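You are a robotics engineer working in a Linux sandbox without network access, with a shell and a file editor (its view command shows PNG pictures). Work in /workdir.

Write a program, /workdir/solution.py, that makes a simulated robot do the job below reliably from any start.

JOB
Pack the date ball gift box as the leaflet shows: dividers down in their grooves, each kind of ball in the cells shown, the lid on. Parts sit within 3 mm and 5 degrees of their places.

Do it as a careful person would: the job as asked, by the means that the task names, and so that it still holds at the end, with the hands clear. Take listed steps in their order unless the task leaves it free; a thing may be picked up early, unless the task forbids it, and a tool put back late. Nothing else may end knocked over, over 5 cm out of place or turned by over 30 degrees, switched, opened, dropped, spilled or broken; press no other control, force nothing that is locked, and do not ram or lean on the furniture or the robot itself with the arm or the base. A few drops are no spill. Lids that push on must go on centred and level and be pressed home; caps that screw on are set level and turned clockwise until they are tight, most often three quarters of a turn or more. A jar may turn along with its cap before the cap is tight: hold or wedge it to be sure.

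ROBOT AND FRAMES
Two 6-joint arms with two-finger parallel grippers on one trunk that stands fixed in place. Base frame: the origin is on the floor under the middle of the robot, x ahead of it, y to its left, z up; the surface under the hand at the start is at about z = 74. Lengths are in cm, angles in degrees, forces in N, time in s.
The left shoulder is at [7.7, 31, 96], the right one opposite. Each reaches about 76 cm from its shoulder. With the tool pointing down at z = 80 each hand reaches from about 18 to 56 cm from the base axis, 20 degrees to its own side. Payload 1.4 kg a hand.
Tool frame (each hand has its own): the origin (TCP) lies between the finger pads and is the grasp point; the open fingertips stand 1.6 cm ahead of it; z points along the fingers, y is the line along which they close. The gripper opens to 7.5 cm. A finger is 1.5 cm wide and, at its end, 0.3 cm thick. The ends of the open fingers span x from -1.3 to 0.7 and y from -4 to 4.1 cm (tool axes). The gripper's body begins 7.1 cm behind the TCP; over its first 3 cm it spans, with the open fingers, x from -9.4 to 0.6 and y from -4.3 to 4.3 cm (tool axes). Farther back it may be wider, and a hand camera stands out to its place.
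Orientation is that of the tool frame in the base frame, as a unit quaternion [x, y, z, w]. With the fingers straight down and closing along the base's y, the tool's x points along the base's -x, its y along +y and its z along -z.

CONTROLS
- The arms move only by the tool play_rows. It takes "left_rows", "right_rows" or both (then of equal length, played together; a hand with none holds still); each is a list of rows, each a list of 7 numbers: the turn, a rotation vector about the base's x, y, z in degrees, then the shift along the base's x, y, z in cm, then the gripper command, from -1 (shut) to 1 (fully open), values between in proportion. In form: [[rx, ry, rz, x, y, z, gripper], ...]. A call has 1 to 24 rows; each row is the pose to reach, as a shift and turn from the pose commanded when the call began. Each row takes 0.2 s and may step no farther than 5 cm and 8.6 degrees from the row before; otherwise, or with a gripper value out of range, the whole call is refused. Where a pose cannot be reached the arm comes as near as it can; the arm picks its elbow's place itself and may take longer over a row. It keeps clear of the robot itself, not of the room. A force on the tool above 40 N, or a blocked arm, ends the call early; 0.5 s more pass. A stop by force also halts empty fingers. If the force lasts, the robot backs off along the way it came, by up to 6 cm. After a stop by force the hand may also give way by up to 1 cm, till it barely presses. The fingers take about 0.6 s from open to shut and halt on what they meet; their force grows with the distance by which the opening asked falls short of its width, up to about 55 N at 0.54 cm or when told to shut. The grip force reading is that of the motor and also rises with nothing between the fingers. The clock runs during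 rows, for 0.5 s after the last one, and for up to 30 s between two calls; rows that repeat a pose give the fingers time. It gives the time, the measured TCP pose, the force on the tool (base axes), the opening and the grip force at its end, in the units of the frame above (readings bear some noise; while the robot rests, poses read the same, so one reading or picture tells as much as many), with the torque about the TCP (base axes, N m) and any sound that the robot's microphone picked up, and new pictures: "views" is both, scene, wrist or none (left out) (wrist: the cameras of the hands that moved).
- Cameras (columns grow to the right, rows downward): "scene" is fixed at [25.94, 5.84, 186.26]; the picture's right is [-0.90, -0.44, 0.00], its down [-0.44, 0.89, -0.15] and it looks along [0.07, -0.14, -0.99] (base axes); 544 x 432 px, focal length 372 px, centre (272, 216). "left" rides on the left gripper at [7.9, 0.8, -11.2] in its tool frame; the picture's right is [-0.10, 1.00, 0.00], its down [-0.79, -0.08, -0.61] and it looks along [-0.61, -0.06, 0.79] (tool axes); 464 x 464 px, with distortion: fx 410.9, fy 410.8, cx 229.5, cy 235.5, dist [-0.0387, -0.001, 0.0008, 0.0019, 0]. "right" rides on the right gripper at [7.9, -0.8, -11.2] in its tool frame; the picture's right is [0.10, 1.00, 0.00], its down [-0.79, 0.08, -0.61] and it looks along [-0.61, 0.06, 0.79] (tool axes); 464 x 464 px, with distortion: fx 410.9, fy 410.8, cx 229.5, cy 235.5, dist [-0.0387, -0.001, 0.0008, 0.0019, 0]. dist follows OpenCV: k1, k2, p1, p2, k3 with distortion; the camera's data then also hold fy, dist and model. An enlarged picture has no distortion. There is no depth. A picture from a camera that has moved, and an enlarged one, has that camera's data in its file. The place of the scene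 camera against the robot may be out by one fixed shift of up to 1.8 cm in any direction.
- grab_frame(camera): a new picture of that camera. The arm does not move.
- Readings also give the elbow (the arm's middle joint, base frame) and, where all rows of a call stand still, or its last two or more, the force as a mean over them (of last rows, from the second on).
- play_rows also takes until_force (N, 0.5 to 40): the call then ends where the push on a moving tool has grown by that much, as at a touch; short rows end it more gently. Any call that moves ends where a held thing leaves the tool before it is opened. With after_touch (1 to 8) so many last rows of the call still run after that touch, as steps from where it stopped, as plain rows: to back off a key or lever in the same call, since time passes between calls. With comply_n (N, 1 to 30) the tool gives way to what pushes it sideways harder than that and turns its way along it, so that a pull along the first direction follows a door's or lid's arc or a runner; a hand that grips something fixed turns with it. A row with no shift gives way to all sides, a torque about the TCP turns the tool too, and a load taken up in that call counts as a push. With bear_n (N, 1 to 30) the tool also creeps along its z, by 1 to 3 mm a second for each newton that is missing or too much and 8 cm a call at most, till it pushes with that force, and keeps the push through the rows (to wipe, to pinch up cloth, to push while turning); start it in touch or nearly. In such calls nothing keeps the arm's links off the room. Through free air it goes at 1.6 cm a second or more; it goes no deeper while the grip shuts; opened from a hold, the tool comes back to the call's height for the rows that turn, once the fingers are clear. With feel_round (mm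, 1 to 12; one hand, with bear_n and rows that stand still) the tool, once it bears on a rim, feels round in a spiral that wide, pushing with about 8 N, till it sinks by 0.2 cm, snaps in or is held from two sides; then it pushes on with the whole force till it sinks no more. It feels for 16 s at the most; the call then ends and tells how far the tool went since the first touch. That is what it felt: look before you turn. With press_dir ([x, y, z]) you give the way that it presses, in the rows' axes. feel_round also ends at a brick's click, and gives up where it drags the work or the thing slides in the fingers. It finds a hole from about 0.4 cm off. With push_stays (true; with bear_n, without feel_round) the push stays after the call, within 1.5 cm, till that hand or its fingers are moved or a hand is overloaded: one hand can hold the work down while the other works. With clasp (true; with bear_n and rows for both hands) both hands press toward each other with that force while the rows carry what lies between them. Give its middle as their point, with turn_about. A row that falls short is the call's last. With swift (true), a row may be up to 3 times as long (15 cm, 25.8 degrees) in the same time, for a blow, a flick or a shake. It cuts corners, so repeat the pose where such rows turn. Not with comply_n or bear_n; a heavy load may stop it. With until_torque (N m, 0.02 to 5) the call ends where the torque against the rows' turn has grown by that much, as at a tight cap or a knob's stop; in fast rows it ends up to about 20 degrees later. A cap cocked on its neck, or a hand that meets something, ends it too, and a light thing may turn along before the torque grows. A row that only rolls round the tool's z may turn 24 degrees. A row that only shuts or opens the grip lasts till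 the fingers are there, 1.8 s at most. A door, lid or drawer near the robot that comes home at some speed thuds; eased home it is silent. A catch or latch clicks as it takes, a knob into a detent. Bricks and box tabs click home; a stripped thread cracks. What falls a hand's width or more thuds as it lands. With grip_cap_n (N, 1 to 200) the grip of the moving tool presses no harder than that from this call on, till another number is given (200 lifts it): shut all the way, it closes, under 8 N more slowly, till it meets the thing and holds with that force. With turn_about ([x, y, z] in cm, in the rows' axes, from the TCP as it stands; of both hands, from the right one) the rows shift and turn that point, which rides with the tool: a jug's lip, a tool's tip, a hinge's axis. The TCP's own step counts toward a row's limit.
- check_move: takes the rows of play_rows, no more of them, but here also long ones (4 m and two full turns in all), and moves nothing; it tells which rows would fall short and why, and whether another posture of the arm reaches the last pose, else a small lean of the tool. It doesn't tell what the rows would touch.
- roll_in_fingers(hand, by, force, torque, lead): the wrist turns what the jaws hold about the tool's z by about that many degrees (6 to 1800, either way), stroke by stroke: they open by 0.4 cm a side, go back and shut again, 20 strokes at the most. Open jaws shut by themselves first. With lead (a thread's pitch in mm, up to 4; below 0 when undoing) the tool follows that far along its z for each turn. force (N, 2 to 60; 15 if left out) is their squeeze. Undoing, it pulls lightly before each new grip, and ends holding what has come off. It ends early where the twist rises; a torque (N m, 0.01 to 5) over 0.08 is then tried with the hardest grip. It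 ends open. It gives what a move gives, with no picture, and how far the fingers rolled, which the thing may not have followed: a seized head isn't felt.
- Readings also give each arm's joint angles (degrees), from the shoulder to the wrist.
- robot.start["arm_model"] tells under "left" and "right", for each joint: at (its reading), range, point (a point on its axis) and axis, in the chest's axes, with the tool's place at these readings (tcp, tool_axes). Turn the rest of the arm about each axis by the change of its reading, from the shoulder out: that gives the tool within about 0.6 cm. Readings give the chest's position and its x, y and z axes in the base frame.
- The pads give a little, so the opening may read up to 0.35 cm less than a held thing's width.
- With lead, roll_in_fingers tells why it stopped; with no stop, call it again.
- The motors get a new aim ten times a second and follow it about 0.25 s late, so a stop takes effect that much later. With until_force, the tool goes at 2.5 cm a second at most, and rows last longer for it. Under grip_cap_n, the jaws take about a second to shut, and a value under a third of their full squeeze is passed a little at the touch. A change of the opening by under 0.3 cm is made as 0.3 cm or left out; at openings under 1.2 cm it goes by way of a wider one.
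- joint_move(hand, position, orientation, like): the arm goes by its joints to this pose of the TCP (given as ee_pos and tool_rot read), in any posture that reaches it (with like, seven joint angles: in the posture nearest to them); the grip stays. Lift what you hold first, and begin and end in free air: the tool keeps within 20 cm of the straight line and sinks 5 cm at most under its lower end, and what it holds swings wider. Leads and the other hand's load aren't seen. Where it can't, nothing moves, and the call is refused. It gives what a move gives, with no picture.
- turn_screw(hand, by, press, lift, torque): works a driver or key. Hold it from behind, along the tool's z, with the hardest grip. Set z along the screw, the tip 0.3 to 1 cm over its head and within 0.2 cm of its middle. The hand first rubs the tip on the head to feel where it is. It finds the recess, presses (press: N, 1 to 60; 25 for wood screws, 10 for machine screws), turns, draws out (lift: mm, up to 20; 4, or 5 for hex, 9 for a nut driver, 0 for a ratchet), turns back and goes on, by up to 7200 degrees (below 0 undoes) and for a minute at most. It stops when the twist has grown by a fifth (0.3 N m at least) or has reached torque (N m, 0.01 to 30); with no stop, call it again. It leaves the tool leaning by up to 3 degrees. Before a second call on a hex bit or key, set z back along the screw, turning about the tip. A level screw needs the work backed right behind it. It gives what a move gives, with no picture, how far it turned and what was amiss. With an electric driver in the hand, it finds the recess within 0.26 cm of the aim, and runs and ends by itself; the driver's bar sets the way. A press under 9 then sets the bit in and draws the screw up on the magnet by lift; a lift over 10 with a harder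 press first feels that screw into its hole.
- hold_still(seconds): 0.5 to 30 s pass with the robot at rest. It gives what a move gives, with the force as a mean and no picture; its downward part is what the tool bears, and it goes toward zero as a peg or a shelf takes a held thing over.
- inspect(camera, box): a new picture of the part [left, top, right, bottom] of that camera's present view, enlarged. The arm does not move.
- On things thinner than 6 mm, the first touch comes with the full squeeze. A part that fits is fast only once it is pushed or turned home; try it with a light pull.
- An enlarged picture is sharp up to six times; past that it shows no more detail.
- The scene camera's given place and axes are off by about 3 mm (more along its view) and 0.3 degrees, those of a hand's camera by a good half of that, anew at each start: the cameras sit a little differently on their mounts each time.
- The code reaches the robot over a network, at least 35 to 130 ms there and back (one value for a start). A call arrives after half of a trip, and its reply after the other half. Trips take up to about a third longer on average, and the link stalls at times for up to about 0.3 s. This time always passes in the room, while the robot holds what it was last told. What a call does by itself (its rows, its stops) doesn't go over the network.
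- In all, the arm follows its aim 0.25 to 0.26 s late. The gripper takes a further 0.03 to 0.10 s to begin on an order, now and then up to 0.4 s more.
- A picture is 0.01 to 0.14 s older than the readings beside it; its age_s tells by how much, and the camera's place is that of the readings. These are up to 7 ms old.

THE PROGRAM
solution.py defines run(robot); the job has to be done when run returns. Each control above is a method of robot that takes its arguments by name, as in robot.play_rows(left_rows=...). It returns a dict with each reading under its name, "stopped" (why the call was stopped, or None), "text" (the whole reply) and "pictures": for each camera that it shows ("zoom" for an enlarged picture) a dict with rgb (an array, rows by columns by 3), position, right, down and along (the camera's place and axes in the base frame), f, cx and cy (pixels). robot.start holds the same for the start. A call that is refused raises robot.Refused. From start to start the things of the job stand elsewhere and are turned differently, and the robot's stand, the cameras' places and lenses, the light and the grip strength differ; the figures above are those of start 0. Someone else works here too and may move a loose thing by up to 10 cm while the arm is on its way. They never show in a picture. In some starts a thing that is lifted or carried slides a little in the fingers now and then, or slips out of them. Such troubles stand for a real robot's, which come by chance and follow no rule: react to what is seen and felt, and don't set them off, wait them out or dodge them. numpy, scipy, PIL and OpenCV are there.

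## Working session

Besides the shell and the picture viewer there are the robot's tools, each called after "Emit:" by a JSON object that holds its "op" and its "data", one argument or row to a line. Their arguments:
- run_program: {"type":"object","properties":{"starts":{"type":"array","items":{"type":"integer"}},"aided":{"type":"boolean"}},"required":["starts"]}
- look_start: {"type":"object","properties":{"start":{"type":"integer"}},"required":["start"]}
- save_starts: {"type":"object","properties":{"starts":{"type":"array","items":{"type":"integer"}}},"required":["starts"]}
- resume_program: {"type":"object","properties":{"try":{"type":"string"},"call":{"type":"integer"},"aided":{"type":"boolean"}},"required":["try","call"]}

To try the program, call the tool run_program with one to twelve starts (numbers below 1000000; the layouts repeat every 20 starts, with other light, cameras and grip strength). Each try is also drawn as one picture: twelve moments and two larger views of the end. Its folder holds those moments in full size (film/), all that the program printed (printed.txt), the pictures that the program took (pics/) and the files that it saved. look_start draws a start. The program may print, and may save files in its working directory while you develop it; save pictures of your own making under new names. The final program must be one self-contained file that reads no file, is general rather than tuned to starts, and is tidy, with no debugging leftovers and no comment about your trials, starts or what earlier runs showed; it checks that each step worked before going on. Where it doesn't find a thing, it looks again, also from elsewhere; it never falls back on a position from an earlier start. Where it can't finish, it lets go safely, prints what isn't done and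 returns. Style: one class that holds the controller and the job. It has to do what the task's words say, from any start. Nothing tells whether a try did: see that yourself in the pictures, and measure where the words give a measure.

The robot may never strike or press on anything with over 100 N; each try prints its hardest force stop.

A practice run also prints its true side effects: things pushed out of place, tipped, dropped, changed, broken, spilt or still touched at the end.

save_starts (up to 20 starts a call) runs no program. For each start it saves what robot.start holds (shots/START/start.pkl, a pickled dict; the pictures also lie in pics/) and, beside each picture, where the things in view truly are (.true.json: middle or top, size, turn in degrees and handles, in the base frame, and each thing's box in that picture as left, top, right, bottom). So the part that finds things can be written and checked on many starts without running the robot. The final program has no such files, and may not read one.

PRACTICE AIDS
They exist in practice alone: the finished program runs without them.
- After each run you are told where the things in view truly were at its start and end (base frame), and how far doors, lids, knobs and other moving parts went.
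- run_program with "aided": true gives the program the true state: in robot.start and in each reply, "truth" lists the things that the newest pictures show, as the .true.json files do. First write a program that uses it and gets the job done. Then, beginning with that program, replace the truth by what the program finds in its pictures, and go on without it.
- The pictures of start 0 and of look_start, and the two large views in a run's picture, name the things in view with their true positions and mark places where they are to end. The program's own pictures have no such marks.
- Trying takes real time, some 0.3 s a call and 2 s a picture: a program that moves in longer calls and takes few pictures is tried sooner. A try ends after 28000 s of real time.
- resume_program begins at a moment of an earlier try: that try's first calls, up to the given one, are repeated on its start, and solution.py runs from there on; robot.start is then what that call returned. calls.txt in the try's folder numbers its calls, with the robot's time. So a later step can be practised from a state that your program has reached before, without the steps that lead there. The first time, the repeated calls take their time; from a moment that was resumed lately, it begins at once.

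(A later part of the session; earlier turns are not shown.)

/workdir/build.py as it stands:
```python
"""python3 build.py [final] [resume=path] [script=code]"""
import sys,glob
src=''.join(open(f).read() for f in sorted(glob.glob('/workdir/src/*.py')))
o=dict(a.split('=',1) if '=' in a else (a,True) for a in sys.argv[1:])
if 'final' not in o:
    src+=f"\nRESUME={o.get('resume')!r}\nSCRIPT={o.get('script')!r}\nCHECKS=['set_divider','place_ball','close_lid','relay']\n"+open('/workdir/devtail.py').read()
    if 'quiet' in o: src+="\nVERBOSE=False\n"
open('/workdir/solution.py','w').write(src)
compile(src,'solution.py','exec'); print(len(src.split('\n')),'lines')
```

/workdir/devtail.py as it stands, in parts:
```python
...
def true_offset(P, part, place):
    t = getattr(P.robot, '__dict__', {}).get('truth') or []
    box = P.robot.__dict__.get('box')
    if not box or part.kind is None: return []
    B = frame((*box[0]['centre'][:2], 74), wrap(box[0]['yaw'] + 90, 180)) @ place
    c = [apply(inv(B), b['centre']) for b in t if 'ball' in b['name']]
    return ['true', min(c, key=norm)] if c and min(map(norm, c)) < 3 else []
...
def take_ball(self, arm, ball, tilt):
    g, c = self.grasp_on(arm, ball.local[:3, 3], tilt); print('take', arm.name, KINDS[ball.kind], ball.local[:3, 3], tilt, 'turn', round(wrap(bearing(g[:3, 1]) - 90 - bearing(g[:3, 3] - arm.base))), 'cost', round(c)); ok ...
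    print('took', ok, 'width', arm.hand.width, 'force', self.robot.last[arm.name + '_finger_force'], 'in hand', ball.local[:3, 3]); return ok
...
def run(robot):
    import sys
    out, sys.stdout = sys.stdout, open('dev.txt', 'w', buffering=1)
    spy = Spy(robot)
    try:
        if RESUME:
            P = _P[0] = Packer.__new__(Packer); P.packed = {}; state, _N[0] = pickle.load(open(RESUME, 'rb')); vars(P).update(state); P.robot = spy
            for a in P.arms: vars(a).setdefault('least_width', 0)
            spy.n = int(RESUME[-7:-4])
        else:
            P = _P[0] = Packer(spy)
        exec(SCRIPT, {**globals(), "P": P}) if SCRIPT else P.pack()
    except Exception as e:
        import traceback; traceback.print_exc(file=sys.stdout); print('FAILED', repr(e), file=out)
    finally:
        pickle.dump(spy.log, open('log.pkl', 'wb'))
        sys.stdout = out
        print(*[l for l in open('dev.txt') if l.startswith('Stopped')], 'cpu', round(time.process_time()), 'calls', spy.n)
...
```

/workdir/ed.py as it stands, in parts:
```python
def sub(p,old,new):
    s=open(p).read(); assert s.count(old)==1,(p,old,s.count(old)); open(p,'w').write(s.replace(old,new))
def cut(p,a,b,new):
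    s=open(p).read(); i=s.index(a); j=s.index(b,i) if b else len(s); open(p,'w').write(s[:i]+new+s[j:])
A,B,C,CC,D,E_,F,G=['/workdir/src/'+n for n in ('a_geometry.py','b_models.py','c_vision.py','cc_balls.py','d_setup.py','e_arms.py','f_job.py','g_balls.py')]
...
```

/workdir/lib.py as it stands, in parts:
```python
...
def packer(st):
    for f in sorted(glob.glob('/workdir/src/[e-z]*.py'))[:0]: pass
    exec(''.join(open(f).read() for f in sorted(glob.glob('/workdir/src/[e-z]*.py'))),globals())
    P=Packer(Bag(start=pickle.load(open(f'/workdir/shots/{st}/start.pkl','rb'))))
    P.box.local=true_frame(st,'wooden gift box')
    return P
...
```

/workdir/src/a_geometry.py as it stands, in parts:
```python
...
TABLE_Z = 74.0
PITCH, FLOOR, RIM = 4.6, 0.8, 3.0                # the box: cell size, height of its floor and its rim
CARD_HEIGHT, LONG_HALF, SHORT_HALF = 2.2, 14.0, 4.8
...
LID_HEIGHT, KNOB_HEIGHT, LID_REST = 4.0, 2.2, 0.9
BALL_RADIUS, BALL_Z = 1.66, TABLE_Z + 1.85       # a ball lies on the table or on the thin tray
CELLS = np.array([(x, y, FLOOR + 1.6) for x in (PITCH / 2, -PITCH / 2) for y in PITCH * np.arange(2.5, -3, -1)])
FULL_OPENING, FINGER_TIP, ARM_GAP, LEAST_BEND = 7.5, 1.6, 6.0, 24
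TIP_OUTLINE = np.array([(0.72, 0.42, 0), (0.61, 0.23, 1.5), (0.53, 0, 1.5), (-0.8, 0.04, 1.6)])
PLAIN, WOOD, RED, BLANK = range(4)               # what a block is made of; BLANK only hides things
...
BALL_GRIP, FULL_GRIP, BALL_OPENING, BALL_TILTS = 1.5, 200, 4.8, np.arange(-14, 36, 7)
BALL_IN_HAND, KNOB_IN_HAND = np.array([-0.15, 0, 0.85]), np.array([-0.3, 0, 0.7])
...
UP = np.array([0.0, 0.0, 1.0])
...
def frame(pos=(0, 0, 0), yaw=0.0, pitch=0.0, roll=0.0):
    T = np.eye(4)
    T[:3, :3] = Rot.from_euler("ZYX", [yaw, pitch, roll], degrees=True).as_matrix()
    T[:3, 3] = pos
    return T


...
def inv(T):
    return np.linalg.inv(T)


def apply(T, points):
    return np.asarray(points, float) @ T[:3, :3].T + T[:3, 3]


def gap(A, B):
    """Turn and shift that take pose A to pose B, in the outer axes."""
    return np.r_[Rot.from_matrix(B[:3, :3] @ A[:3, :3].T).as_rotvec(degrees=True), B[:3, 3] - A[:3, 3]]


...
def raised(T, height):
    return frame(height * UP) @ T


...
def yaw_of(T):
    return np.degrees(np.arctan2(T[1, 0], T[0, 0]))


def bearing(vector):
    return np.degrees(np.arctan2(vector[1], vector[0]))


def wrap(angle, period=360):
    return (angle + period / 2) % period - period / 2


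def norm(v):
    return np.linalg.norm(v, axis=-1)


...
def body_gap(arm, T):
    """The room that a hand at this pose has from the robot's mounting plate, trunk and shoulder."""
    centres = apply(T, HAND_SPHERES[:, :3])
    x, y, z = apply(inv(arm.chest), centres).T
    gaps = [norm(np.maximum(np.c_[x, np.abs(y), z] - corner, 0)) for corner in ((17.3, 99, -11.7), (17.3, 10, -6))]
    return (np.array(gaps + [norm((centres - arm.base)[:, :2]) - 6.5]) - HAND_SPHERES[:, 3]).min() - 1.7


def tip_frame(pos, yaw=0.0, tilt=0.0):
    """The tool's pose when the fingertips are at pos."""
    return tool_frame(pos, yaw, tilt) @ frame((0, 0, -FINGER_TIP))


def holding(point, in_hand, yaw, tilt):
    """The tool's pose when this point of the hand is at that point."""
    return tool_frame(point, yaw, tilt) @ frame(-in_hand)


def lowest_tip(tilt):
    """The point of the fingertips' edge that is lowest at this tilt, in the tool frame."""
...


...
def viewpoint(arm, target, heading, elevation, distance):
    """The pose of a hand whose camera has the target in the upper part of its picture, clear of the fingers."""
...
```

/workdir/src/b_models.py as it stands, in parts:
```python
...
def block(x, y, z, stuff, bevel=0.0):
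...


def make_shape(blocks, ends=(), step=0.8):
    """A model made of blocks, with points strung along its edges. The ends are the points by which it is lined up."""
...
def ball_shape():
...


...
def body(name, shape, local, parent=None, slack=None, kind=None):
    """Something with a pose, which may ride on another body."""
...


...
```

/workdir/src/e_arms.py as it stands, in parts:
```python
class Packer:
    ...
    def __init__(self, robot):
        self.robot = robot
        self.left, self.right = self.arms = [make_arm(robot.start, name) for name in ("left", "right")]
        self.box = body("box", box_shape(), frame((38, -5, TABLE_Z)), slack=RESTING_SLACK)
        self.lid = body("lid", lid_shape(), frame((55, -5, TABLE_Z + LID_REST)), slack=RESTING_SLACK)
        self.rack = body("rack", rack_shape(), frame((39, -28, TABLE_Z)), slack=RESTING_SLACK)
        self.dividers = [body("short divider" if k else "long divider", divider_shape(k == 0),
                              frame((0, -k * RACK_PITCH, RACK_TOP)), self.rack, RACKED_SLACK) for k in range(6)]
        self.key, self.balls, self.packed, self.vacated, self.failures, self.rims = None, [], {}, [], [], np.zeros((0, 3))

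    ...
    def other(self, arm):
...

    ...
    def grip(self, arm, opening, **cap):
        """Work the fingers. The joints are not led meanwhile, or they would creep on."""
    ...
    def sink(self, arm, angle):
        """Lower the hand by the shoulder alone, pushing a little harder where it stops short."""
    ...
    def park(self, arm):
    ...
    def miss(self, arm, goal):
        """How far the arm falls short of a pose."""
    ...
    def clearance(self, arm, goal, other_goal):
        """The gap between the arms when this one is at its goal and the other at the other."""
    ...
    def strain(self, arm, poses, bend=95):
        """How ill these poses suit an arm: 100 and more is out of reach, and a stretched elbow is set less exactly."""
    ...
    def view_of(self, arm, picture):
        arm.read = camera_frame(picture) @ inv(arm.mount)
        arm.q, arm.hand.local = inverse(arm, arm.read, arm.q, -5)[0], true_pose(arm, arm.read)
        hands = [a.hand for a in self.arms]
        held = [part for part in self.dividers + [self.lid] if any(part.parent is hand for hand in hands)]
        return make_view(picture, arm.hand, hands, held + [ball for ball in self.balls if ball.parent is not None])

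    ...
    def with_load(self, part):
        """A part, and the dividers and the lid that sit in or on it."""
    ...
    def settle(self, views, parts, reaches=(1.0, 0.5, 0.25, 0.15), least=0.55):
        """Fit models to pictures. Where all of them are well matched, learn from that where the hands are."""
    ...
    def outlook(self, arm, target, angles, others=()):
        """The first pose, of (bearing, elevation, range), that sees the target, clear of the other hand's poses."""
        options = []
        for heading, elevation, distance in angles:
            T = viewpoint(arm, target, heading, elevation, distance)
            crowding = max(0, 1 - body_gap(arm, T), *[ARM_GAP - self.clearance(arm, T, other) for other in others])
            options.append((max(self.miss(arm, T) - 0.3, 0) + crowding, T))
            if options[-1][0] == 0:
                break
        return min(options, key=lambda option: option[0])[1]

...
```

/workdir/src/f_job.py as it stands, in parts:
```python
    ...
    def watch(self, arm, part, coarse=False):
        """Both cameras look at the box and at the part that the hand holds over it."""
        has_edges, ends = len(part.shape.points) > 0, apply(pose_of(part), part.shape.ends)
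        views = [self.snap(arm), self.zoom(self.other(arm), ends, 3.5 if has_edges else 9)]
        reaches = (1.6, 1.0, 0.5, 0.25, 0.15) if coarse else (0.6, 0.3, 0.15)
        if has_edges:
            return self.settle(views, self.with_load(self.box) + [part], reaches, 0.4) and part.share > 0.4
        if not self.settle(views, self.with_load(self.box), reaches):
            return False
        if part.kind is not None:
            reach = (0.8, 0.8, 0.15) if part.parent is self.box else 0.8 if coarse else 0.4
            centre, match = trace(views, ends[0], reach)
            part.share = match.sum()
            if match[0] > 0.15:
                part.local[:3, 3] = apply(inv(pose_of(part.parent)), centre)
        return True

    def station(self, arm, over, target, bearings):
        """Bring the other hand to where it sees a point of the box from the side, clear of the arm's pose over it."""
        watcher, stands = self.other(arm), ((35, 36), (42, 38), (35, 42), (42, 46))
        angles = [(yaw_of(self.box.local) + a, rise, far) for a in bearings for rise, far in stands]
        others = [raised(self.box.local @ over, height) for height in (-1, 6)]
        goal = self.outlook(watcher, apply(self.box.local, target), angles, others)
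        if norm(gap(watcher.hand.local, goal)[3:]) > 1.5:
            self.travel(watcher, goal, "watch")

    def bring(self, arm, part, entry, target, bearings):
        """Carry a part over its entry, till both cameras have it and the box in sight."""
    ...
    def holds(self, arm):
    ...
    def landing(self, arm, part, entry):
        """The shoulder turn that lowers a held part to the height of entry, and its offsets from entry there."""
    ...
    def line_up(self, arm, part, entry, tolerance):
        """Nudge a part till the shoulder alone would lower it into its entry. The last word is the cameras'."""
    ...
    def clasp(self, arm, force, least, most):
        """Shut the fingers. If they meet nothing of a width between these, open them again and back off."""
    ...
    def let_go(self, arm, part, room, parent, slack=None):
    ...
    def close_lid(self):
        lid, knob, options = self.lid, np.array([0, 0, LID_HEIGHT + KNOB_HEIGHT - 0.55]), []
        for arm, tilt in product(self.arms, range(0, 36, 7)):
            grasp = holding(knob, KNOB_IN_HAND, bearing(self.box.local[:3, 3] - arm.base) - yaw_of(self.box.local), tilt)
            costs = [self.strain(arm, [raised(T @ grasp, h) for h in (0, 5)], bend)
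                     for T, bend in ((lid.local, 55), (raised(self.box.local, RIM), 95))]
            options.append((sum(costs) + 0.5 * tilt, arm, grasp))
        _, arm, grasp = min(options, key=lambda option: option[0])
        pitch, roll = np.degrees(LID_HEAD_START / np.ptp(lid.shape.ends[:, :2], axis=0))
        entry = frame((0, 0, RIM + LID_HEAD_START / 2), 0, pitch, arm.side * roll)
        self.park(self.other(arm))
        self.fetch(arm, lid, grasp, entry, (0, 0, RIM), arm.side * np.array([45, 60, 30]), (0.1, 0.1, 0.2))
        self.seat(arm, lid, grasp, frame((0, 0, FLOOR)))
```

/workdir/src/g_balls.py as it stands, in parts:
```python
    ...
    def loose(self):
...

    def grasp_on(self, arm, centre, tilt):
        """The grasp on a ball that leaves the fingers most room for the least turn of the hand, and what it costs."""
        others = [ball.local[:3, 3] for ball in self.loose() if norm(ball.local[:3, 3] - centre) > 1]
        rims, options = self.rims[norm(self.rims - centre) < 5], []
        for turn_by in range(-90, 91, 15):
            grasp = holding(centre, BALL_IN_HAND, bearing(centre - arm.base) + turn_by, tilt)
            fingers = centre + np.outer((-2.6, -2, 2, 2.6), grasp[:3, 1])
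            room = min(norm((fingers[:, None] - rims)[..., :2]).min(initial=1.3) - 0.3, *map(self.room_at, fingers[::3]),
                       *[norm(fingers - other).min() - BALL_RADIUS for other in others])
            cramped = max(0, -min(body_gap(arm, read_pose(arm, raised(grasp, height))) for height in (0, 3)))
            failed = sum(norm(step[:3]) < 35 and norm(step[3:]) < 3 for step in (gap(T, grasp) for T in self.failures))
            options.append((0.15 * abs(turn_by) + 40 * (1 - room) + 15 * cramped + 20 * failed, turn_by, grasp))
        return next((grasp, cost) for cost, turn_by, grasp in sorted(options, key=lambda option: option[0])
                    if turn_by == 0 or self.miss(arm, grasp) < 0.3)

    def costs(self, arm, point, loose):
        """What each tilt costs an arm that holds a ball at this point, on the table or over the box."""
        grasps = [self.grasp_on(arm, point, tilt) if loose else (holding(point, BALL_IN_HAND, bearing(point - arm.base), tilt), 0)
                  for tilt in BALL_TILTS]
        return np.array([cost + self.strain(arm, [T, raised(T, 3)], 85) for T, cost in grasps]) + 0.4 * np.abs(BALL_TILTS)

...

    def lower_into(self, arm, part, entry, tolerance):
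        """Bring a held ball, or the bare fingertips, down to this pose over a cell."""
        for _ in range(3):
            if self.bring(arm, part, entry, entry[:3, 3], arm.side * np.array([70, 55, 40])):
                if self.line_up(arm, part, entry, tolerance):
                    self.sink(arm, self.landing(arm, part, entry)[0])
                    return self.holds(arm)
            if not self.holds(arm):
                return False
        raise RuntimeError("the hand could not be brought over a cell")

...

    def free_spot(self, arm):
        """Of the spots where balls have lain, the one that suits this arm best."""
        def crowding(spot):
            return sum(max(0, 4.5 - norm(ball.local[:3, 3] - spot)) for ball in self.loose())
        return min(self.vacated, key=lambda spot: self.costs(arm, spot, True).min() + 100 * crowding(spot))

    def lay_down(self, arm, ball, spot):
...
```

View /workdir/v/m.png

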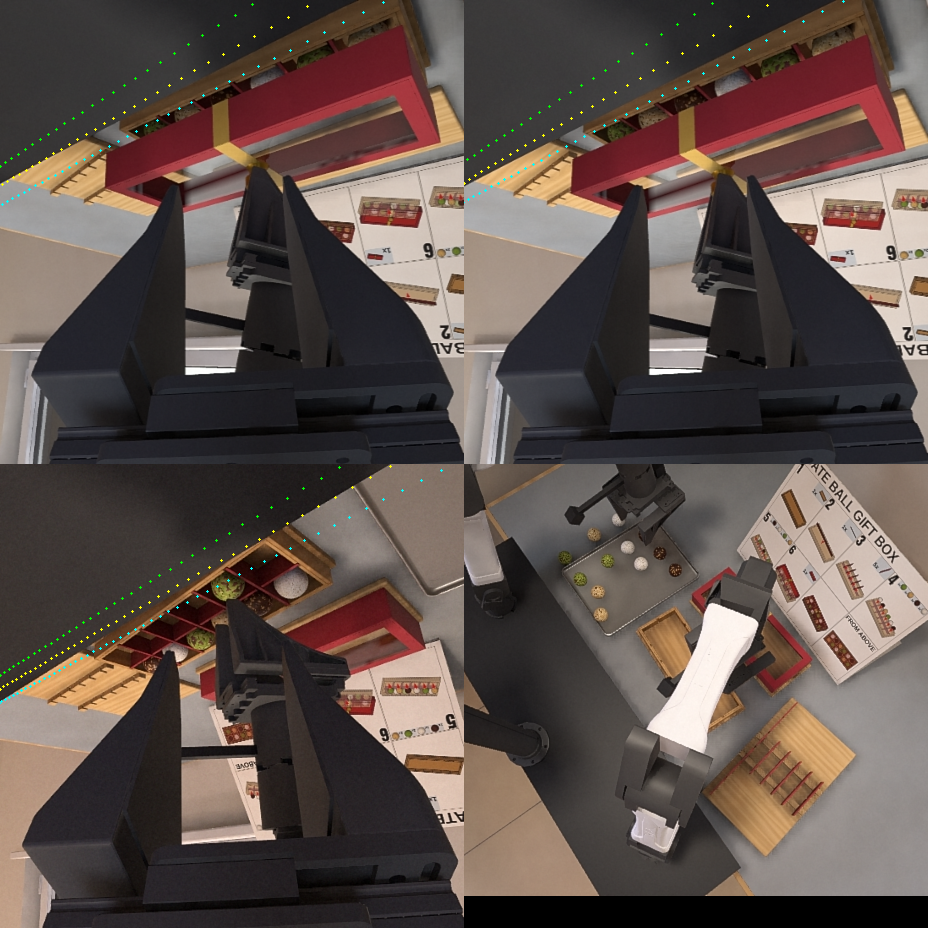

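```bash
cd /workdir && rm -rf src_bak_039 && cp -r src src_bak_039 && cat ed.py && cat > e1.py <<'EOF'
from ed import *
sub(A,'''TIP_OUTLINE =''','''PLATE_X, PLATE_Z = 19.0, 84.3                    # the front edge of the robot's mounting plate
TIP_OUTLINE =''')
sub(A,'''for corner in ((17.3, 99, -11.7), (17.3, 10, -6))]''','''for corner in ((17.3, 99, -11.7), (17.3, 10, -6))]''')
sub(A,'''def tip_frame(''','''def overhang(arm, T, point):
    """By how much the sight from a hand at this pose to a point passes under the edge of the mounting plate."""
    eye = (T @ arm.hand.mount)[:3, 3]
    return max(0, PLATE_Z - np.interp(PLATE_X, (eye[0], point[0]), (eye[2], point[2])))


def tip_frame(''')
sub(E_,'''        self.key, self.balls''','''        self.plate = body("plate", make_shape([block((0, PLATE_X), (-60, 60), (TABLE_Z, PLATE_Z), BLANK)]), frame())
        self.key, self.balls''')
sub(E_,'''held + [ball for ball in self.balls if ball.parent is not None])''','''[self.plate, *held, *(ball for ball in self.balls if ball.parent)])''')
sub(E_,'''            options.append((max(self.miss(arm, T) - 0.3, 0) + crowding, T))''','''            hidden = 0.1 * overhang(arm, T, (max(target[0], self.box.local[0, 3]) - 7, 0, TABLE_Z))
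            options.append((max(self.miss(arm, T) - 0.3, 0) + crowding + hidden, T))''')
sub(F,'''((35, 36), (42, 38), (35, 42), (42, 46))''','''((35, 36), (42, 38), (35, 42), (42, 46), (50, 42))''')
sub(F,'''        if not self.settle(views, self.with_load(self.box), reaches):''','''        if not self.settle(views, self.with_load(self.box), reaches, 0.45):''')
EOF
python3 e1.py; cat > an47.py <<'EOF'
from lib import *
for st in range(20):
    P=packer(st); out=[]
    P.travel=lambda arm,goal,site,*a: out.append((arm,goal))
    ol=P.outlook; log=[]
    def outlook(arm,target,angles,others=()):
        T=ol(arm,target,angles,others)
        k=[i for i,a in enumerate(angles) if np.allclose(viewpoint(arm,target,*a),T)][0]
        c=max(0,1-body_gap(arm,T),*[ARM_GAP-P.clearance(arm,T,o) for o in others])
        log.append(f'{k}:{max(P.miss(arm,T)-.3,0):.0f}/{c:.0f}/{overhang(arm,T,(P.box.local[0,3]-7,0,74)):.0f}'.replace(':0/0/0','')); return T
    P.outlook=outlook
    for arm in P.arms:
        knob=np.array([0,0,LID_HEIGHT+KNOB_HEIGHT-.55])
        g=holding(knob,KNOB_IN_HAND,bearing(P.box.local[:3,3]-arm.base)-yaw_of(P.box.local),7)
        P.station(arm,frame((0,0,RIM))@g,(0,0,RIM),arm.side*np.array([45,60,30]))
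    log.append('|')
    for k in (0,1,3,5):
        place = frame((0, PITCH * (k - 3), FLOOR)) if k else frame((0, 0, FLOOR), 90)
        target, bearings = ((0, place[1, 3], 3.8), (-70, -55, -40)) if k else ((0, 4, 3.8), (-25, -40, -10))
        P.station(P.right,raised(place,CARD_HEIGHT)@tip_frame((-PITCH/2,0,CARD_HEIGHT-1.15),0,0),target,bearings)
    log.append('|')
    for arm in P.arms:
        for cell in (0,5,6,11):
            h=bearing(apply(P.box.local,CELLS[cell])-arm.base)-yaw_of(P.box.local)
            P.station(arm,holding(CELLS[cell]+1.5*UP,BALL_IN_HAND,h,7),CELLS[cell]+1.5*UP,arm.side*np.array([70,55,40]))
    print(st,P.box.local[:2,3].round(),round(yaw_of(P.box.local)),*log)
EOF
python3 an47.py
```

```text
def sub(p,old,new):
    s=open(p).read(); assert s.count(old)==1,(p,old,s.count(old)); open(p,'w').write(s.replace(old,new))
def cut(p,a,b,new):
    s=open(p).read(); i=s.index(a); j=s.index(b,i) if b else len(s); open(p,'w').write(s[:i]+new+s[j:])
A,B,C,CC,D,E_,F,G=['/workdir/src/'+n for n in ('a_geometry.py','b_models.py','c_vision.py','cc_balls.py','d_setup.py','e_arms.py','f_job.py','g_balls.py')]
T='/workdir/devtail.py'
0 [ 42. -14.] 6 2 2 | 2 2 0 0 | 2 0 2 0 2 2 2 2
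1 [33. -3.] -3 5:0/1/0 13 | 3 0 2 2 | 2 2 2 2 2 2 2 2
2 [38.  1.] -4 7 7 | 0 0 2 2 | 2 2 2 2 2 2 2 2
3 [43. -9.] -3 2 0 | 2 0 0 2 | 2 0 2 0 2 2 2 2
4 [ 41. -10.] 3 2 2 | 2 0 0 0 | 2 0 2 0 2 2 2 2
5 [40. -5.] 0 7 0 | 2 0 0 2 | 2 2 2 2 2 2 2 2
6 [40.  5.] -6 0 2 | 5 2 2 0 | 2 2 2 2 0 2 2 2
7 [38.  1.] 4 7 7 | 0 0 0 2 | 2 2 2 2 2 2 2 2
8 [32. -3.] -8 13:0/0/2 7 | 13:0/0/2 2 2 2 | 2 2 2 0:0/3/0 2 2 2 2
9 [ 34. -10.] -9 5:0/2/0 2 | 2 0 2 2 | 2 2 13 0:0/1/0 2 2 2 2
10 [ 32. -11.] 5 7 3 | 8 0 0 0 | 2 0 2 5 2 2 13:0/1/1 2
11 [34. -6.] -2 8 7 | 2 0 2 2 | 2 2 2 2 2 2 2 2
12 [33. -9.] -1 7 2 | 3 0 0 2 | 2 2 2 5:0/1/0 2 2 2 2
13 [42. -1.] 0 2 2 | 2 0 0 2 | 2 2 2 2 2 2 2 2
14 [38.  0.] 2 7 7 | 0 0 2 2 | 2 2 2 2 2 2 2 2
15 [ 35. -11.] 0 7 0 | 3 0 0 2 | 2 0 2 0 2 2 2 2
16 [ 46. -14.] -3 2 2 | 2 0 0 0 | 2 0 2 0 2 2 2 2
17 [ 39. -12.] -7 7 0 | 2 0 0 2 | 2 0 2 0 2 2 2 2
18 [ 37. -15.] 0 7 0 | 2 0 0 0 | 2 0 2 0 2 2 2 2
19 [32.  7.] 7 7 10:0/1/4 | 12:0/0/5 0 2 2 | 2 2 2 2 2 2 0:0/3/0 13:0/0/1
```

```bash
cd /workdir && sed -i 's/arm.side\*np.array(\[45,60,30\])/arm.side*np.array([45,60,30,75])/; s/(-25, -40, -10))/(-25, -40, -10, -55))/; s/np.array(\[70,55,40\])/np.array([70,55,40,85])/; s/for st in range(20)/for st in (1,8,9,10,12,19)/' an47.py && python3 an47.py
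```

```text
1 [33. -3.] -3 17 13 | 3 0 2 2 | 2 2 2 2 2 2 2 2
8 [32. -3.] -8 17 7 | 15 2 2 2 | 2 2 2 17:2/0/0 2 2 2 2
9 [ 34. -10.] -9 17 2 | 2 0 2 2 | 2 2 13 0:0/1/0 2 2 2 2
10 [ 32. -11.] 5 7 3 | 8 0 0 0 | 2 0 2 5 2 2 17 2
12 [33. -9.] -1 7 2 | 3 0 0 2 | 2 2 2 5:0/1/0 2 2 2 2
19 [32.  7.] 7 7 17 | 12:0/0/5 0 2 2 | 2 2 2 2 2 2 0:0/3/0 17
```

```bash
cd /workdir && cat > e1.py <<'EOF'
from ed import *
sub(F,"(-25, -40, -10))","(-25, -40, -10, -55))")
sub(F,"np.array([45, 60, 30])","np.array([45, 60, 30, 75])")
sub(G,'''            failed = sum(norm(step[:3]) < 35 and norm(step[3:]) < 3 for step in (gap(T, grasp) for T in self.failures))
            options.append((0.15 * abs(turn_by) + 40 * (1 - room) + 15 * cramped + 20 * failed, turn_by, grasp))''',
'''            options.append((0.15 * abs(turn_by) + 40 * (1 - room) + 15 * cramped + self.distrust(grasp), turn_by, grasp))''')
sub(G,'''    def grasp_on(''','''    def distrust(self, grasp):
        """A cost for each time that a grasp like this one has failed."""
        return 20 * sum(norm(step[:3]) < 35 and norm(step[3:]) < 3 for step in (gap(T, grasp) for T in self.failures))

    def grasp_on(''')
cut(G,'    def lower_into(','    def free_spot(','''    def lower_into(self, arm, part, entry):
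        """Bring a held ball, or the bare fingertips, down to this pose over a cell. A way that fails is noted."""
        for _ in range(2):
            if self.bring(arm, part, entry, entry[:3, 3], arm.side * np.array([70, 55, 40, 85])):
                if self.line_up(arm, part, entry, (0.1, 0.1, 1)):
                    self.sink(arm, self.landing(arm, part, entry)[0])
                    return self.holds(arm)
            if not self.holds(arm):
                return False
        self.failures.append(self.box.local @ entry @ inv(part.local))
        return False

    def place_ball(self, arm, ball, tilt, cell):
        """Carry a ball over its cell and let it go with the fingertips just clear of the dividers."""
        if arm is self.right or self.right.site != "watch":
            self.park(self.other(arm))
        if not self.take_ball(arm, ball, tilt):
            return False
        heading = bearing(apply(self.box.local, CELLS[cell]) - arm.base) - yaw_of(self.box.local)
        lowest = apply(holding((0, 0, 0), BALL_IN_HAND, 0, tilt), lowest_tip(tilt))[2]
        if not self.lower_into(arm, ball, frame((*CELLS[cell, :2], RIM + 0.2 - lowest), heading)):
            return self.holds(arm) and self.lay_down(arm, ball, self.vacated[-1])
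        self.let_go(arm, ball, 0.55, self.box)
        return self.tend(arm, ball, cell)

    def tend(self, arm, ball, cell):
        """Look whether a ball lies in its cell. If it has rolled aside, ease it back to the middle."""
        for tries_left in range(5, -1, -1):
            if arm:
                ball.local = frame(CELLS[cell])
                if not (self.watch(arm, ball, True) and ball.share > 0.45):
                    return False
                print("rests", ball.share, ball.local[:3, 3] - CELLS[cell], *true_offset(self, ball, frame(CELLS[cell])))  #DEV
            if not tries_left or norm((ball.local[:3, 3] - CELLS[cell])[:2]) < 0.25:
                break
            if arm := self.gather(ball, cell, range(-90, 90, 15)):
                self.let_go(arm, ball, 0.5, self.box)
        self.packed[cell] = ball
        self.balls = self.loose() + list(self.packed.values())
        return True

    def gather(self, ball, cell, headings):
        """Close the fingertips round the middle of a cell, along the way that its ball lies off. Gives the arm that has it."""
        off, options = (ball.local[:3, 3] - CELLS[cell])[:2], []
        for arm, heading, tilt in product(self.arms, headings, BALL_TILTS):
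            entry, hold = frame((*CELLS[cell, :2], RIM + 0.2), heading), holding((0, 0, 0), lowest_tip(tilt), 0, tilt)
            grasp = self.box.local @ entry @ hold
            cost = self.strain(arm, [grasp, raised(grasp, 3)], 85) + self.distrust(grasp)
            askew = wrap(heading + yaw_of(self.box.local) - bearing(self.box.local[:3, 3] - arm.base))
            options.append((cost + 0.4 * abs(tilt) + 0.2 * abs(askew) + 100 * abs(off @ entry[:2, 0]), arm, entry, hold))
        _, arm, entry, hold = min(options, key=lambda option: option[0])
        self.grip(arm, 2 * (abs(off @ entry[:2, 1]) + BALL_RADIUS + 0.15))
        tips = body("fingertips", ball_shape(), inv(hold), arm.hand)
        return arm if self.lower_into(arm, tips, entry) and self.clasp(arm, BALL_GRIP, 1.5, 3.45) else None

''')
sub(G,'''        grasps = [self.grasp_on(arm, point, tilt) if loose else (holding(point, BALL_IN_HAND, bearing(point - arm.base), tilt), 0)
                  for tilt in BALL_TILTS]
''','''        straight = (holding(point, BALL_IN_HAND, bearing(point - arm.base), tilt) for tilt in BALL_TILTS)
        grasps = [self.grasp_on(arm, point, tilt) for tilt in BALL_TILTS] if loose else [(T, self.distrust(T)) for T in straight]
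''')
sub(T,"vars(P).update(state); P.robot = spy","vars(P).update(state); P.robot = spy; vars(P).setdefault('plate', body('plate', make_shape([block((0, PLATE_X), (-60, 60), (TABLE_Z, PLATE_Z), BLANK)]), frame()))")
EOF
python3 e1.py; python3 build.py resume=/workdir/runs/039_start41/state624.pkl script="P.close_lid(); P.withdraw()"
```

```text
1692 lines
```

Emit:
{"op": "resume_program", "data": {
  "try": "039_start41",
  "call": 624,
  "aided": true
}}

```text
start 41: the program ran to its end; ended at 1121 s after 63 calls; force stops 0; side effects: none; picture: runs/040_start41/film.png
truly, at the start (base frame, cm): wooden gift box middle [32.6, -3.3, 75.5], turned -93.0 degrees; long divider middle [33.5, -26.8, 76.3], turned 10.0 degrees; short divider middle [34.0, -29.9, 76.3], turned 10.0 degrees; short divider middle [34.5, -33.0, 76.3], turned 10.0 degrees; short divider middle [35.1, -36.0, 76.3], turned 10.0 degrees; short divider middle [35.6, -39.1, 76.3], turned 10.0 degrees; short divider middle [36.1, -42.1, 76.3], turned 10.0 degrees; coconut ball middle [38.2, 31.3, 76.0], turned 96.0 degrees; plain date ball middle [43.6, 31.7, 76.0], turned 48.0 degrees; sesame ball middle [23.0, 19.9, 76.0], turned 1.0 degrees; pistachio ball middle [32.1, 31.1, 76.0], turned -6.0 degrees; coconut ball middle [38.4, 25.6, 76.0], turned -127.0 degrees; plain date ball middle [43.9, 25.2, 76.0], turned 87.0 degrees; sesame ball middle [25.6, 25.4, 76.0], turned 110.0 degrees; pistachio ball middle [23.9, 30.8, 76.0], turned 11.0 degrees; coconut ball middle [40.8, 39.6, 75.6], turned -179.0 degrees
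truly, at the end (base frame, cm): wooden gift box middle [31.8, -3.9, 75.5], turned -92.0 degrees; long divider middle [31.8, -3.9, 75.9], turned 88.0 degrees; short divider middle [31.4, -13.1, 75.9], turned -2.0 degrees; short divider middle [31.6, -8.5, 75.9], turned -2.0 degrees; short divider middle [31.8, -3.9, 75.9], turned -2.0 degrees; short divider middle [32.0, 0.7, 75.9], turned -2.0 degrees; short divider middle [32.1, 5.3, 75.9], turned -2.0 degrees; coconut ball middle [33.8, -10.9, 76.4], turned 40.0 degrees; plain date ball middle [29.3, -6.0, 76.4], turned 20.0 degrees; sesame ball middle [29.2, -10.7, 76.4], turned 16.0 degrees; pistachio ball middle [33.9, -6.2, 76.4], turned -29.0 degrees; coconut ball middle [34.6, 7.4, 76.4], turned -156.0 degrees; plain date ball middle [33.6, -15.5, 76.4], turned 38.0 degrees; sesame ball middle [34.3, -1.7, 76.4], turned 120.0 degrees; pistachio ball middle [29.9, 3.2, 76.4], turned -45.0 degrees; coconut ball middle [29.5, -1.4, 76.4], turned 67.0 degrees
cpu 8 calls 687
```

```bash
cd /workdir && grep -l "left the tool" runs/*/dev.txt | while read f; do echo $f; grep -B0 -n "left the tool\|DROP" $f | cut -c1-120 | head -3; awk '/^== [a-z_]*/{ if ($2!="checkpoint") s=$0} /left the tool/{print "    in " s}' $f | head -3; done 2>&1 | head -60; tail -5 runs/040_start41/dev.txt | cut -c1-160
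```

```text
runs/028_start6/dev.txt
9: !! 790 play_rows stopped in row 4 (left hand): the held thing left the tool; the commanded pose is now the measured o
    in 
runs/030_start6/dev.txt
12: !! 580 play_rows stopped in row 3 (left hand): the held thing left the tool; the commanded pose is now the measured 
--
18: !! 609 play_rows stopped in row 3 (left hand): the held thing left the tool; the commanded pose is now the measured 
    in 
    in 
    in 
runs/031_start22/dev.txt
878: !! 599 play_rows stopped in row 8 (left hand): the held thing left the tool; the commanded pose is now the measured
    in == close_lid
runs/032_start22/dev.txt
20: !! 601 play_rows stopped in row 7 (left hand): the held thing left the tool; the commanded pose is now the measured 
    in == close_lid
runs/034_start22/dev.txt
189: !! 719 play_rows stopped in row 10 (right hand): the held thing left the tool; the commanded pose is now the measur
--
352: !! 834 play_rows stopped in row 3 (left hand): the held thing left the tool; the commanded pose is now the measured
    in == rescue
    in == place_ball 21 10
runs/036_start22/dev.txt
29: !! 612 play_rows stopped in row 3 (left hand): the held thing left the tool; the commanded pose is now the measured 
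    in 
runs/038_start47/dev.txt
523: !! 352 play_rows stopped in row 3 (left hand): the held thing left the tool; the commanded pose is now the measured
--
553: !! 372 play_rows stopped in row 5 (left hand): the held thing left the tool; the commanded pose is now the measured
    in == place_ball 7 1
    in == place_ball 7 1
runs/038_start50/dev.txt
760: !! 524 play_rows stopped in row 3 (left hand): the held thing left the tool; the commanded pose is now the measured
    in == place_ball 35 11
  r c682 dq[ 0.   -4.9  -4.51  9.41  0.    0.  ] err[-0.12 -0.03 -0.53  0.26  0.01 -0.2 ] xyz[0.22 0.09 0.24] sd -0.11 0.87
 fit395 c684 0.1s box:56/0.60 lid:154/0.87 l=0.72[-0.06 -0.17 -0.08 -0.01  0.02 -0.12] r=0.62[-0.14  0.04 -0.04 -0.07  0.01 -0.22]
seat [-0.06 -0.16 -0.14 -0.13 -0.16 -0.01 -0.06 -0.13 -0.05 -0.13 -0.13  0.08]
  l c685 dq[-113.63   36.74  -32.11   20.56  -15.55  -75.88] err[-0.21 -0.56  0.16  0.36 -0.21 -0.06] xyz[-0.23 -0.13  0.23] sd -0.2 0.82
  r c687 dq[-87.77 -15.41 -14.15  44.24  -0.24 -43.82] err[ 0.31 -0.15  0.07 -0.12 -0.08  0.13] xyz[0.13 0.12 0.03] sd -0.06 0.9
```

```bash
cd /workdir && python3 build.py
```

```text
1692 lines
```

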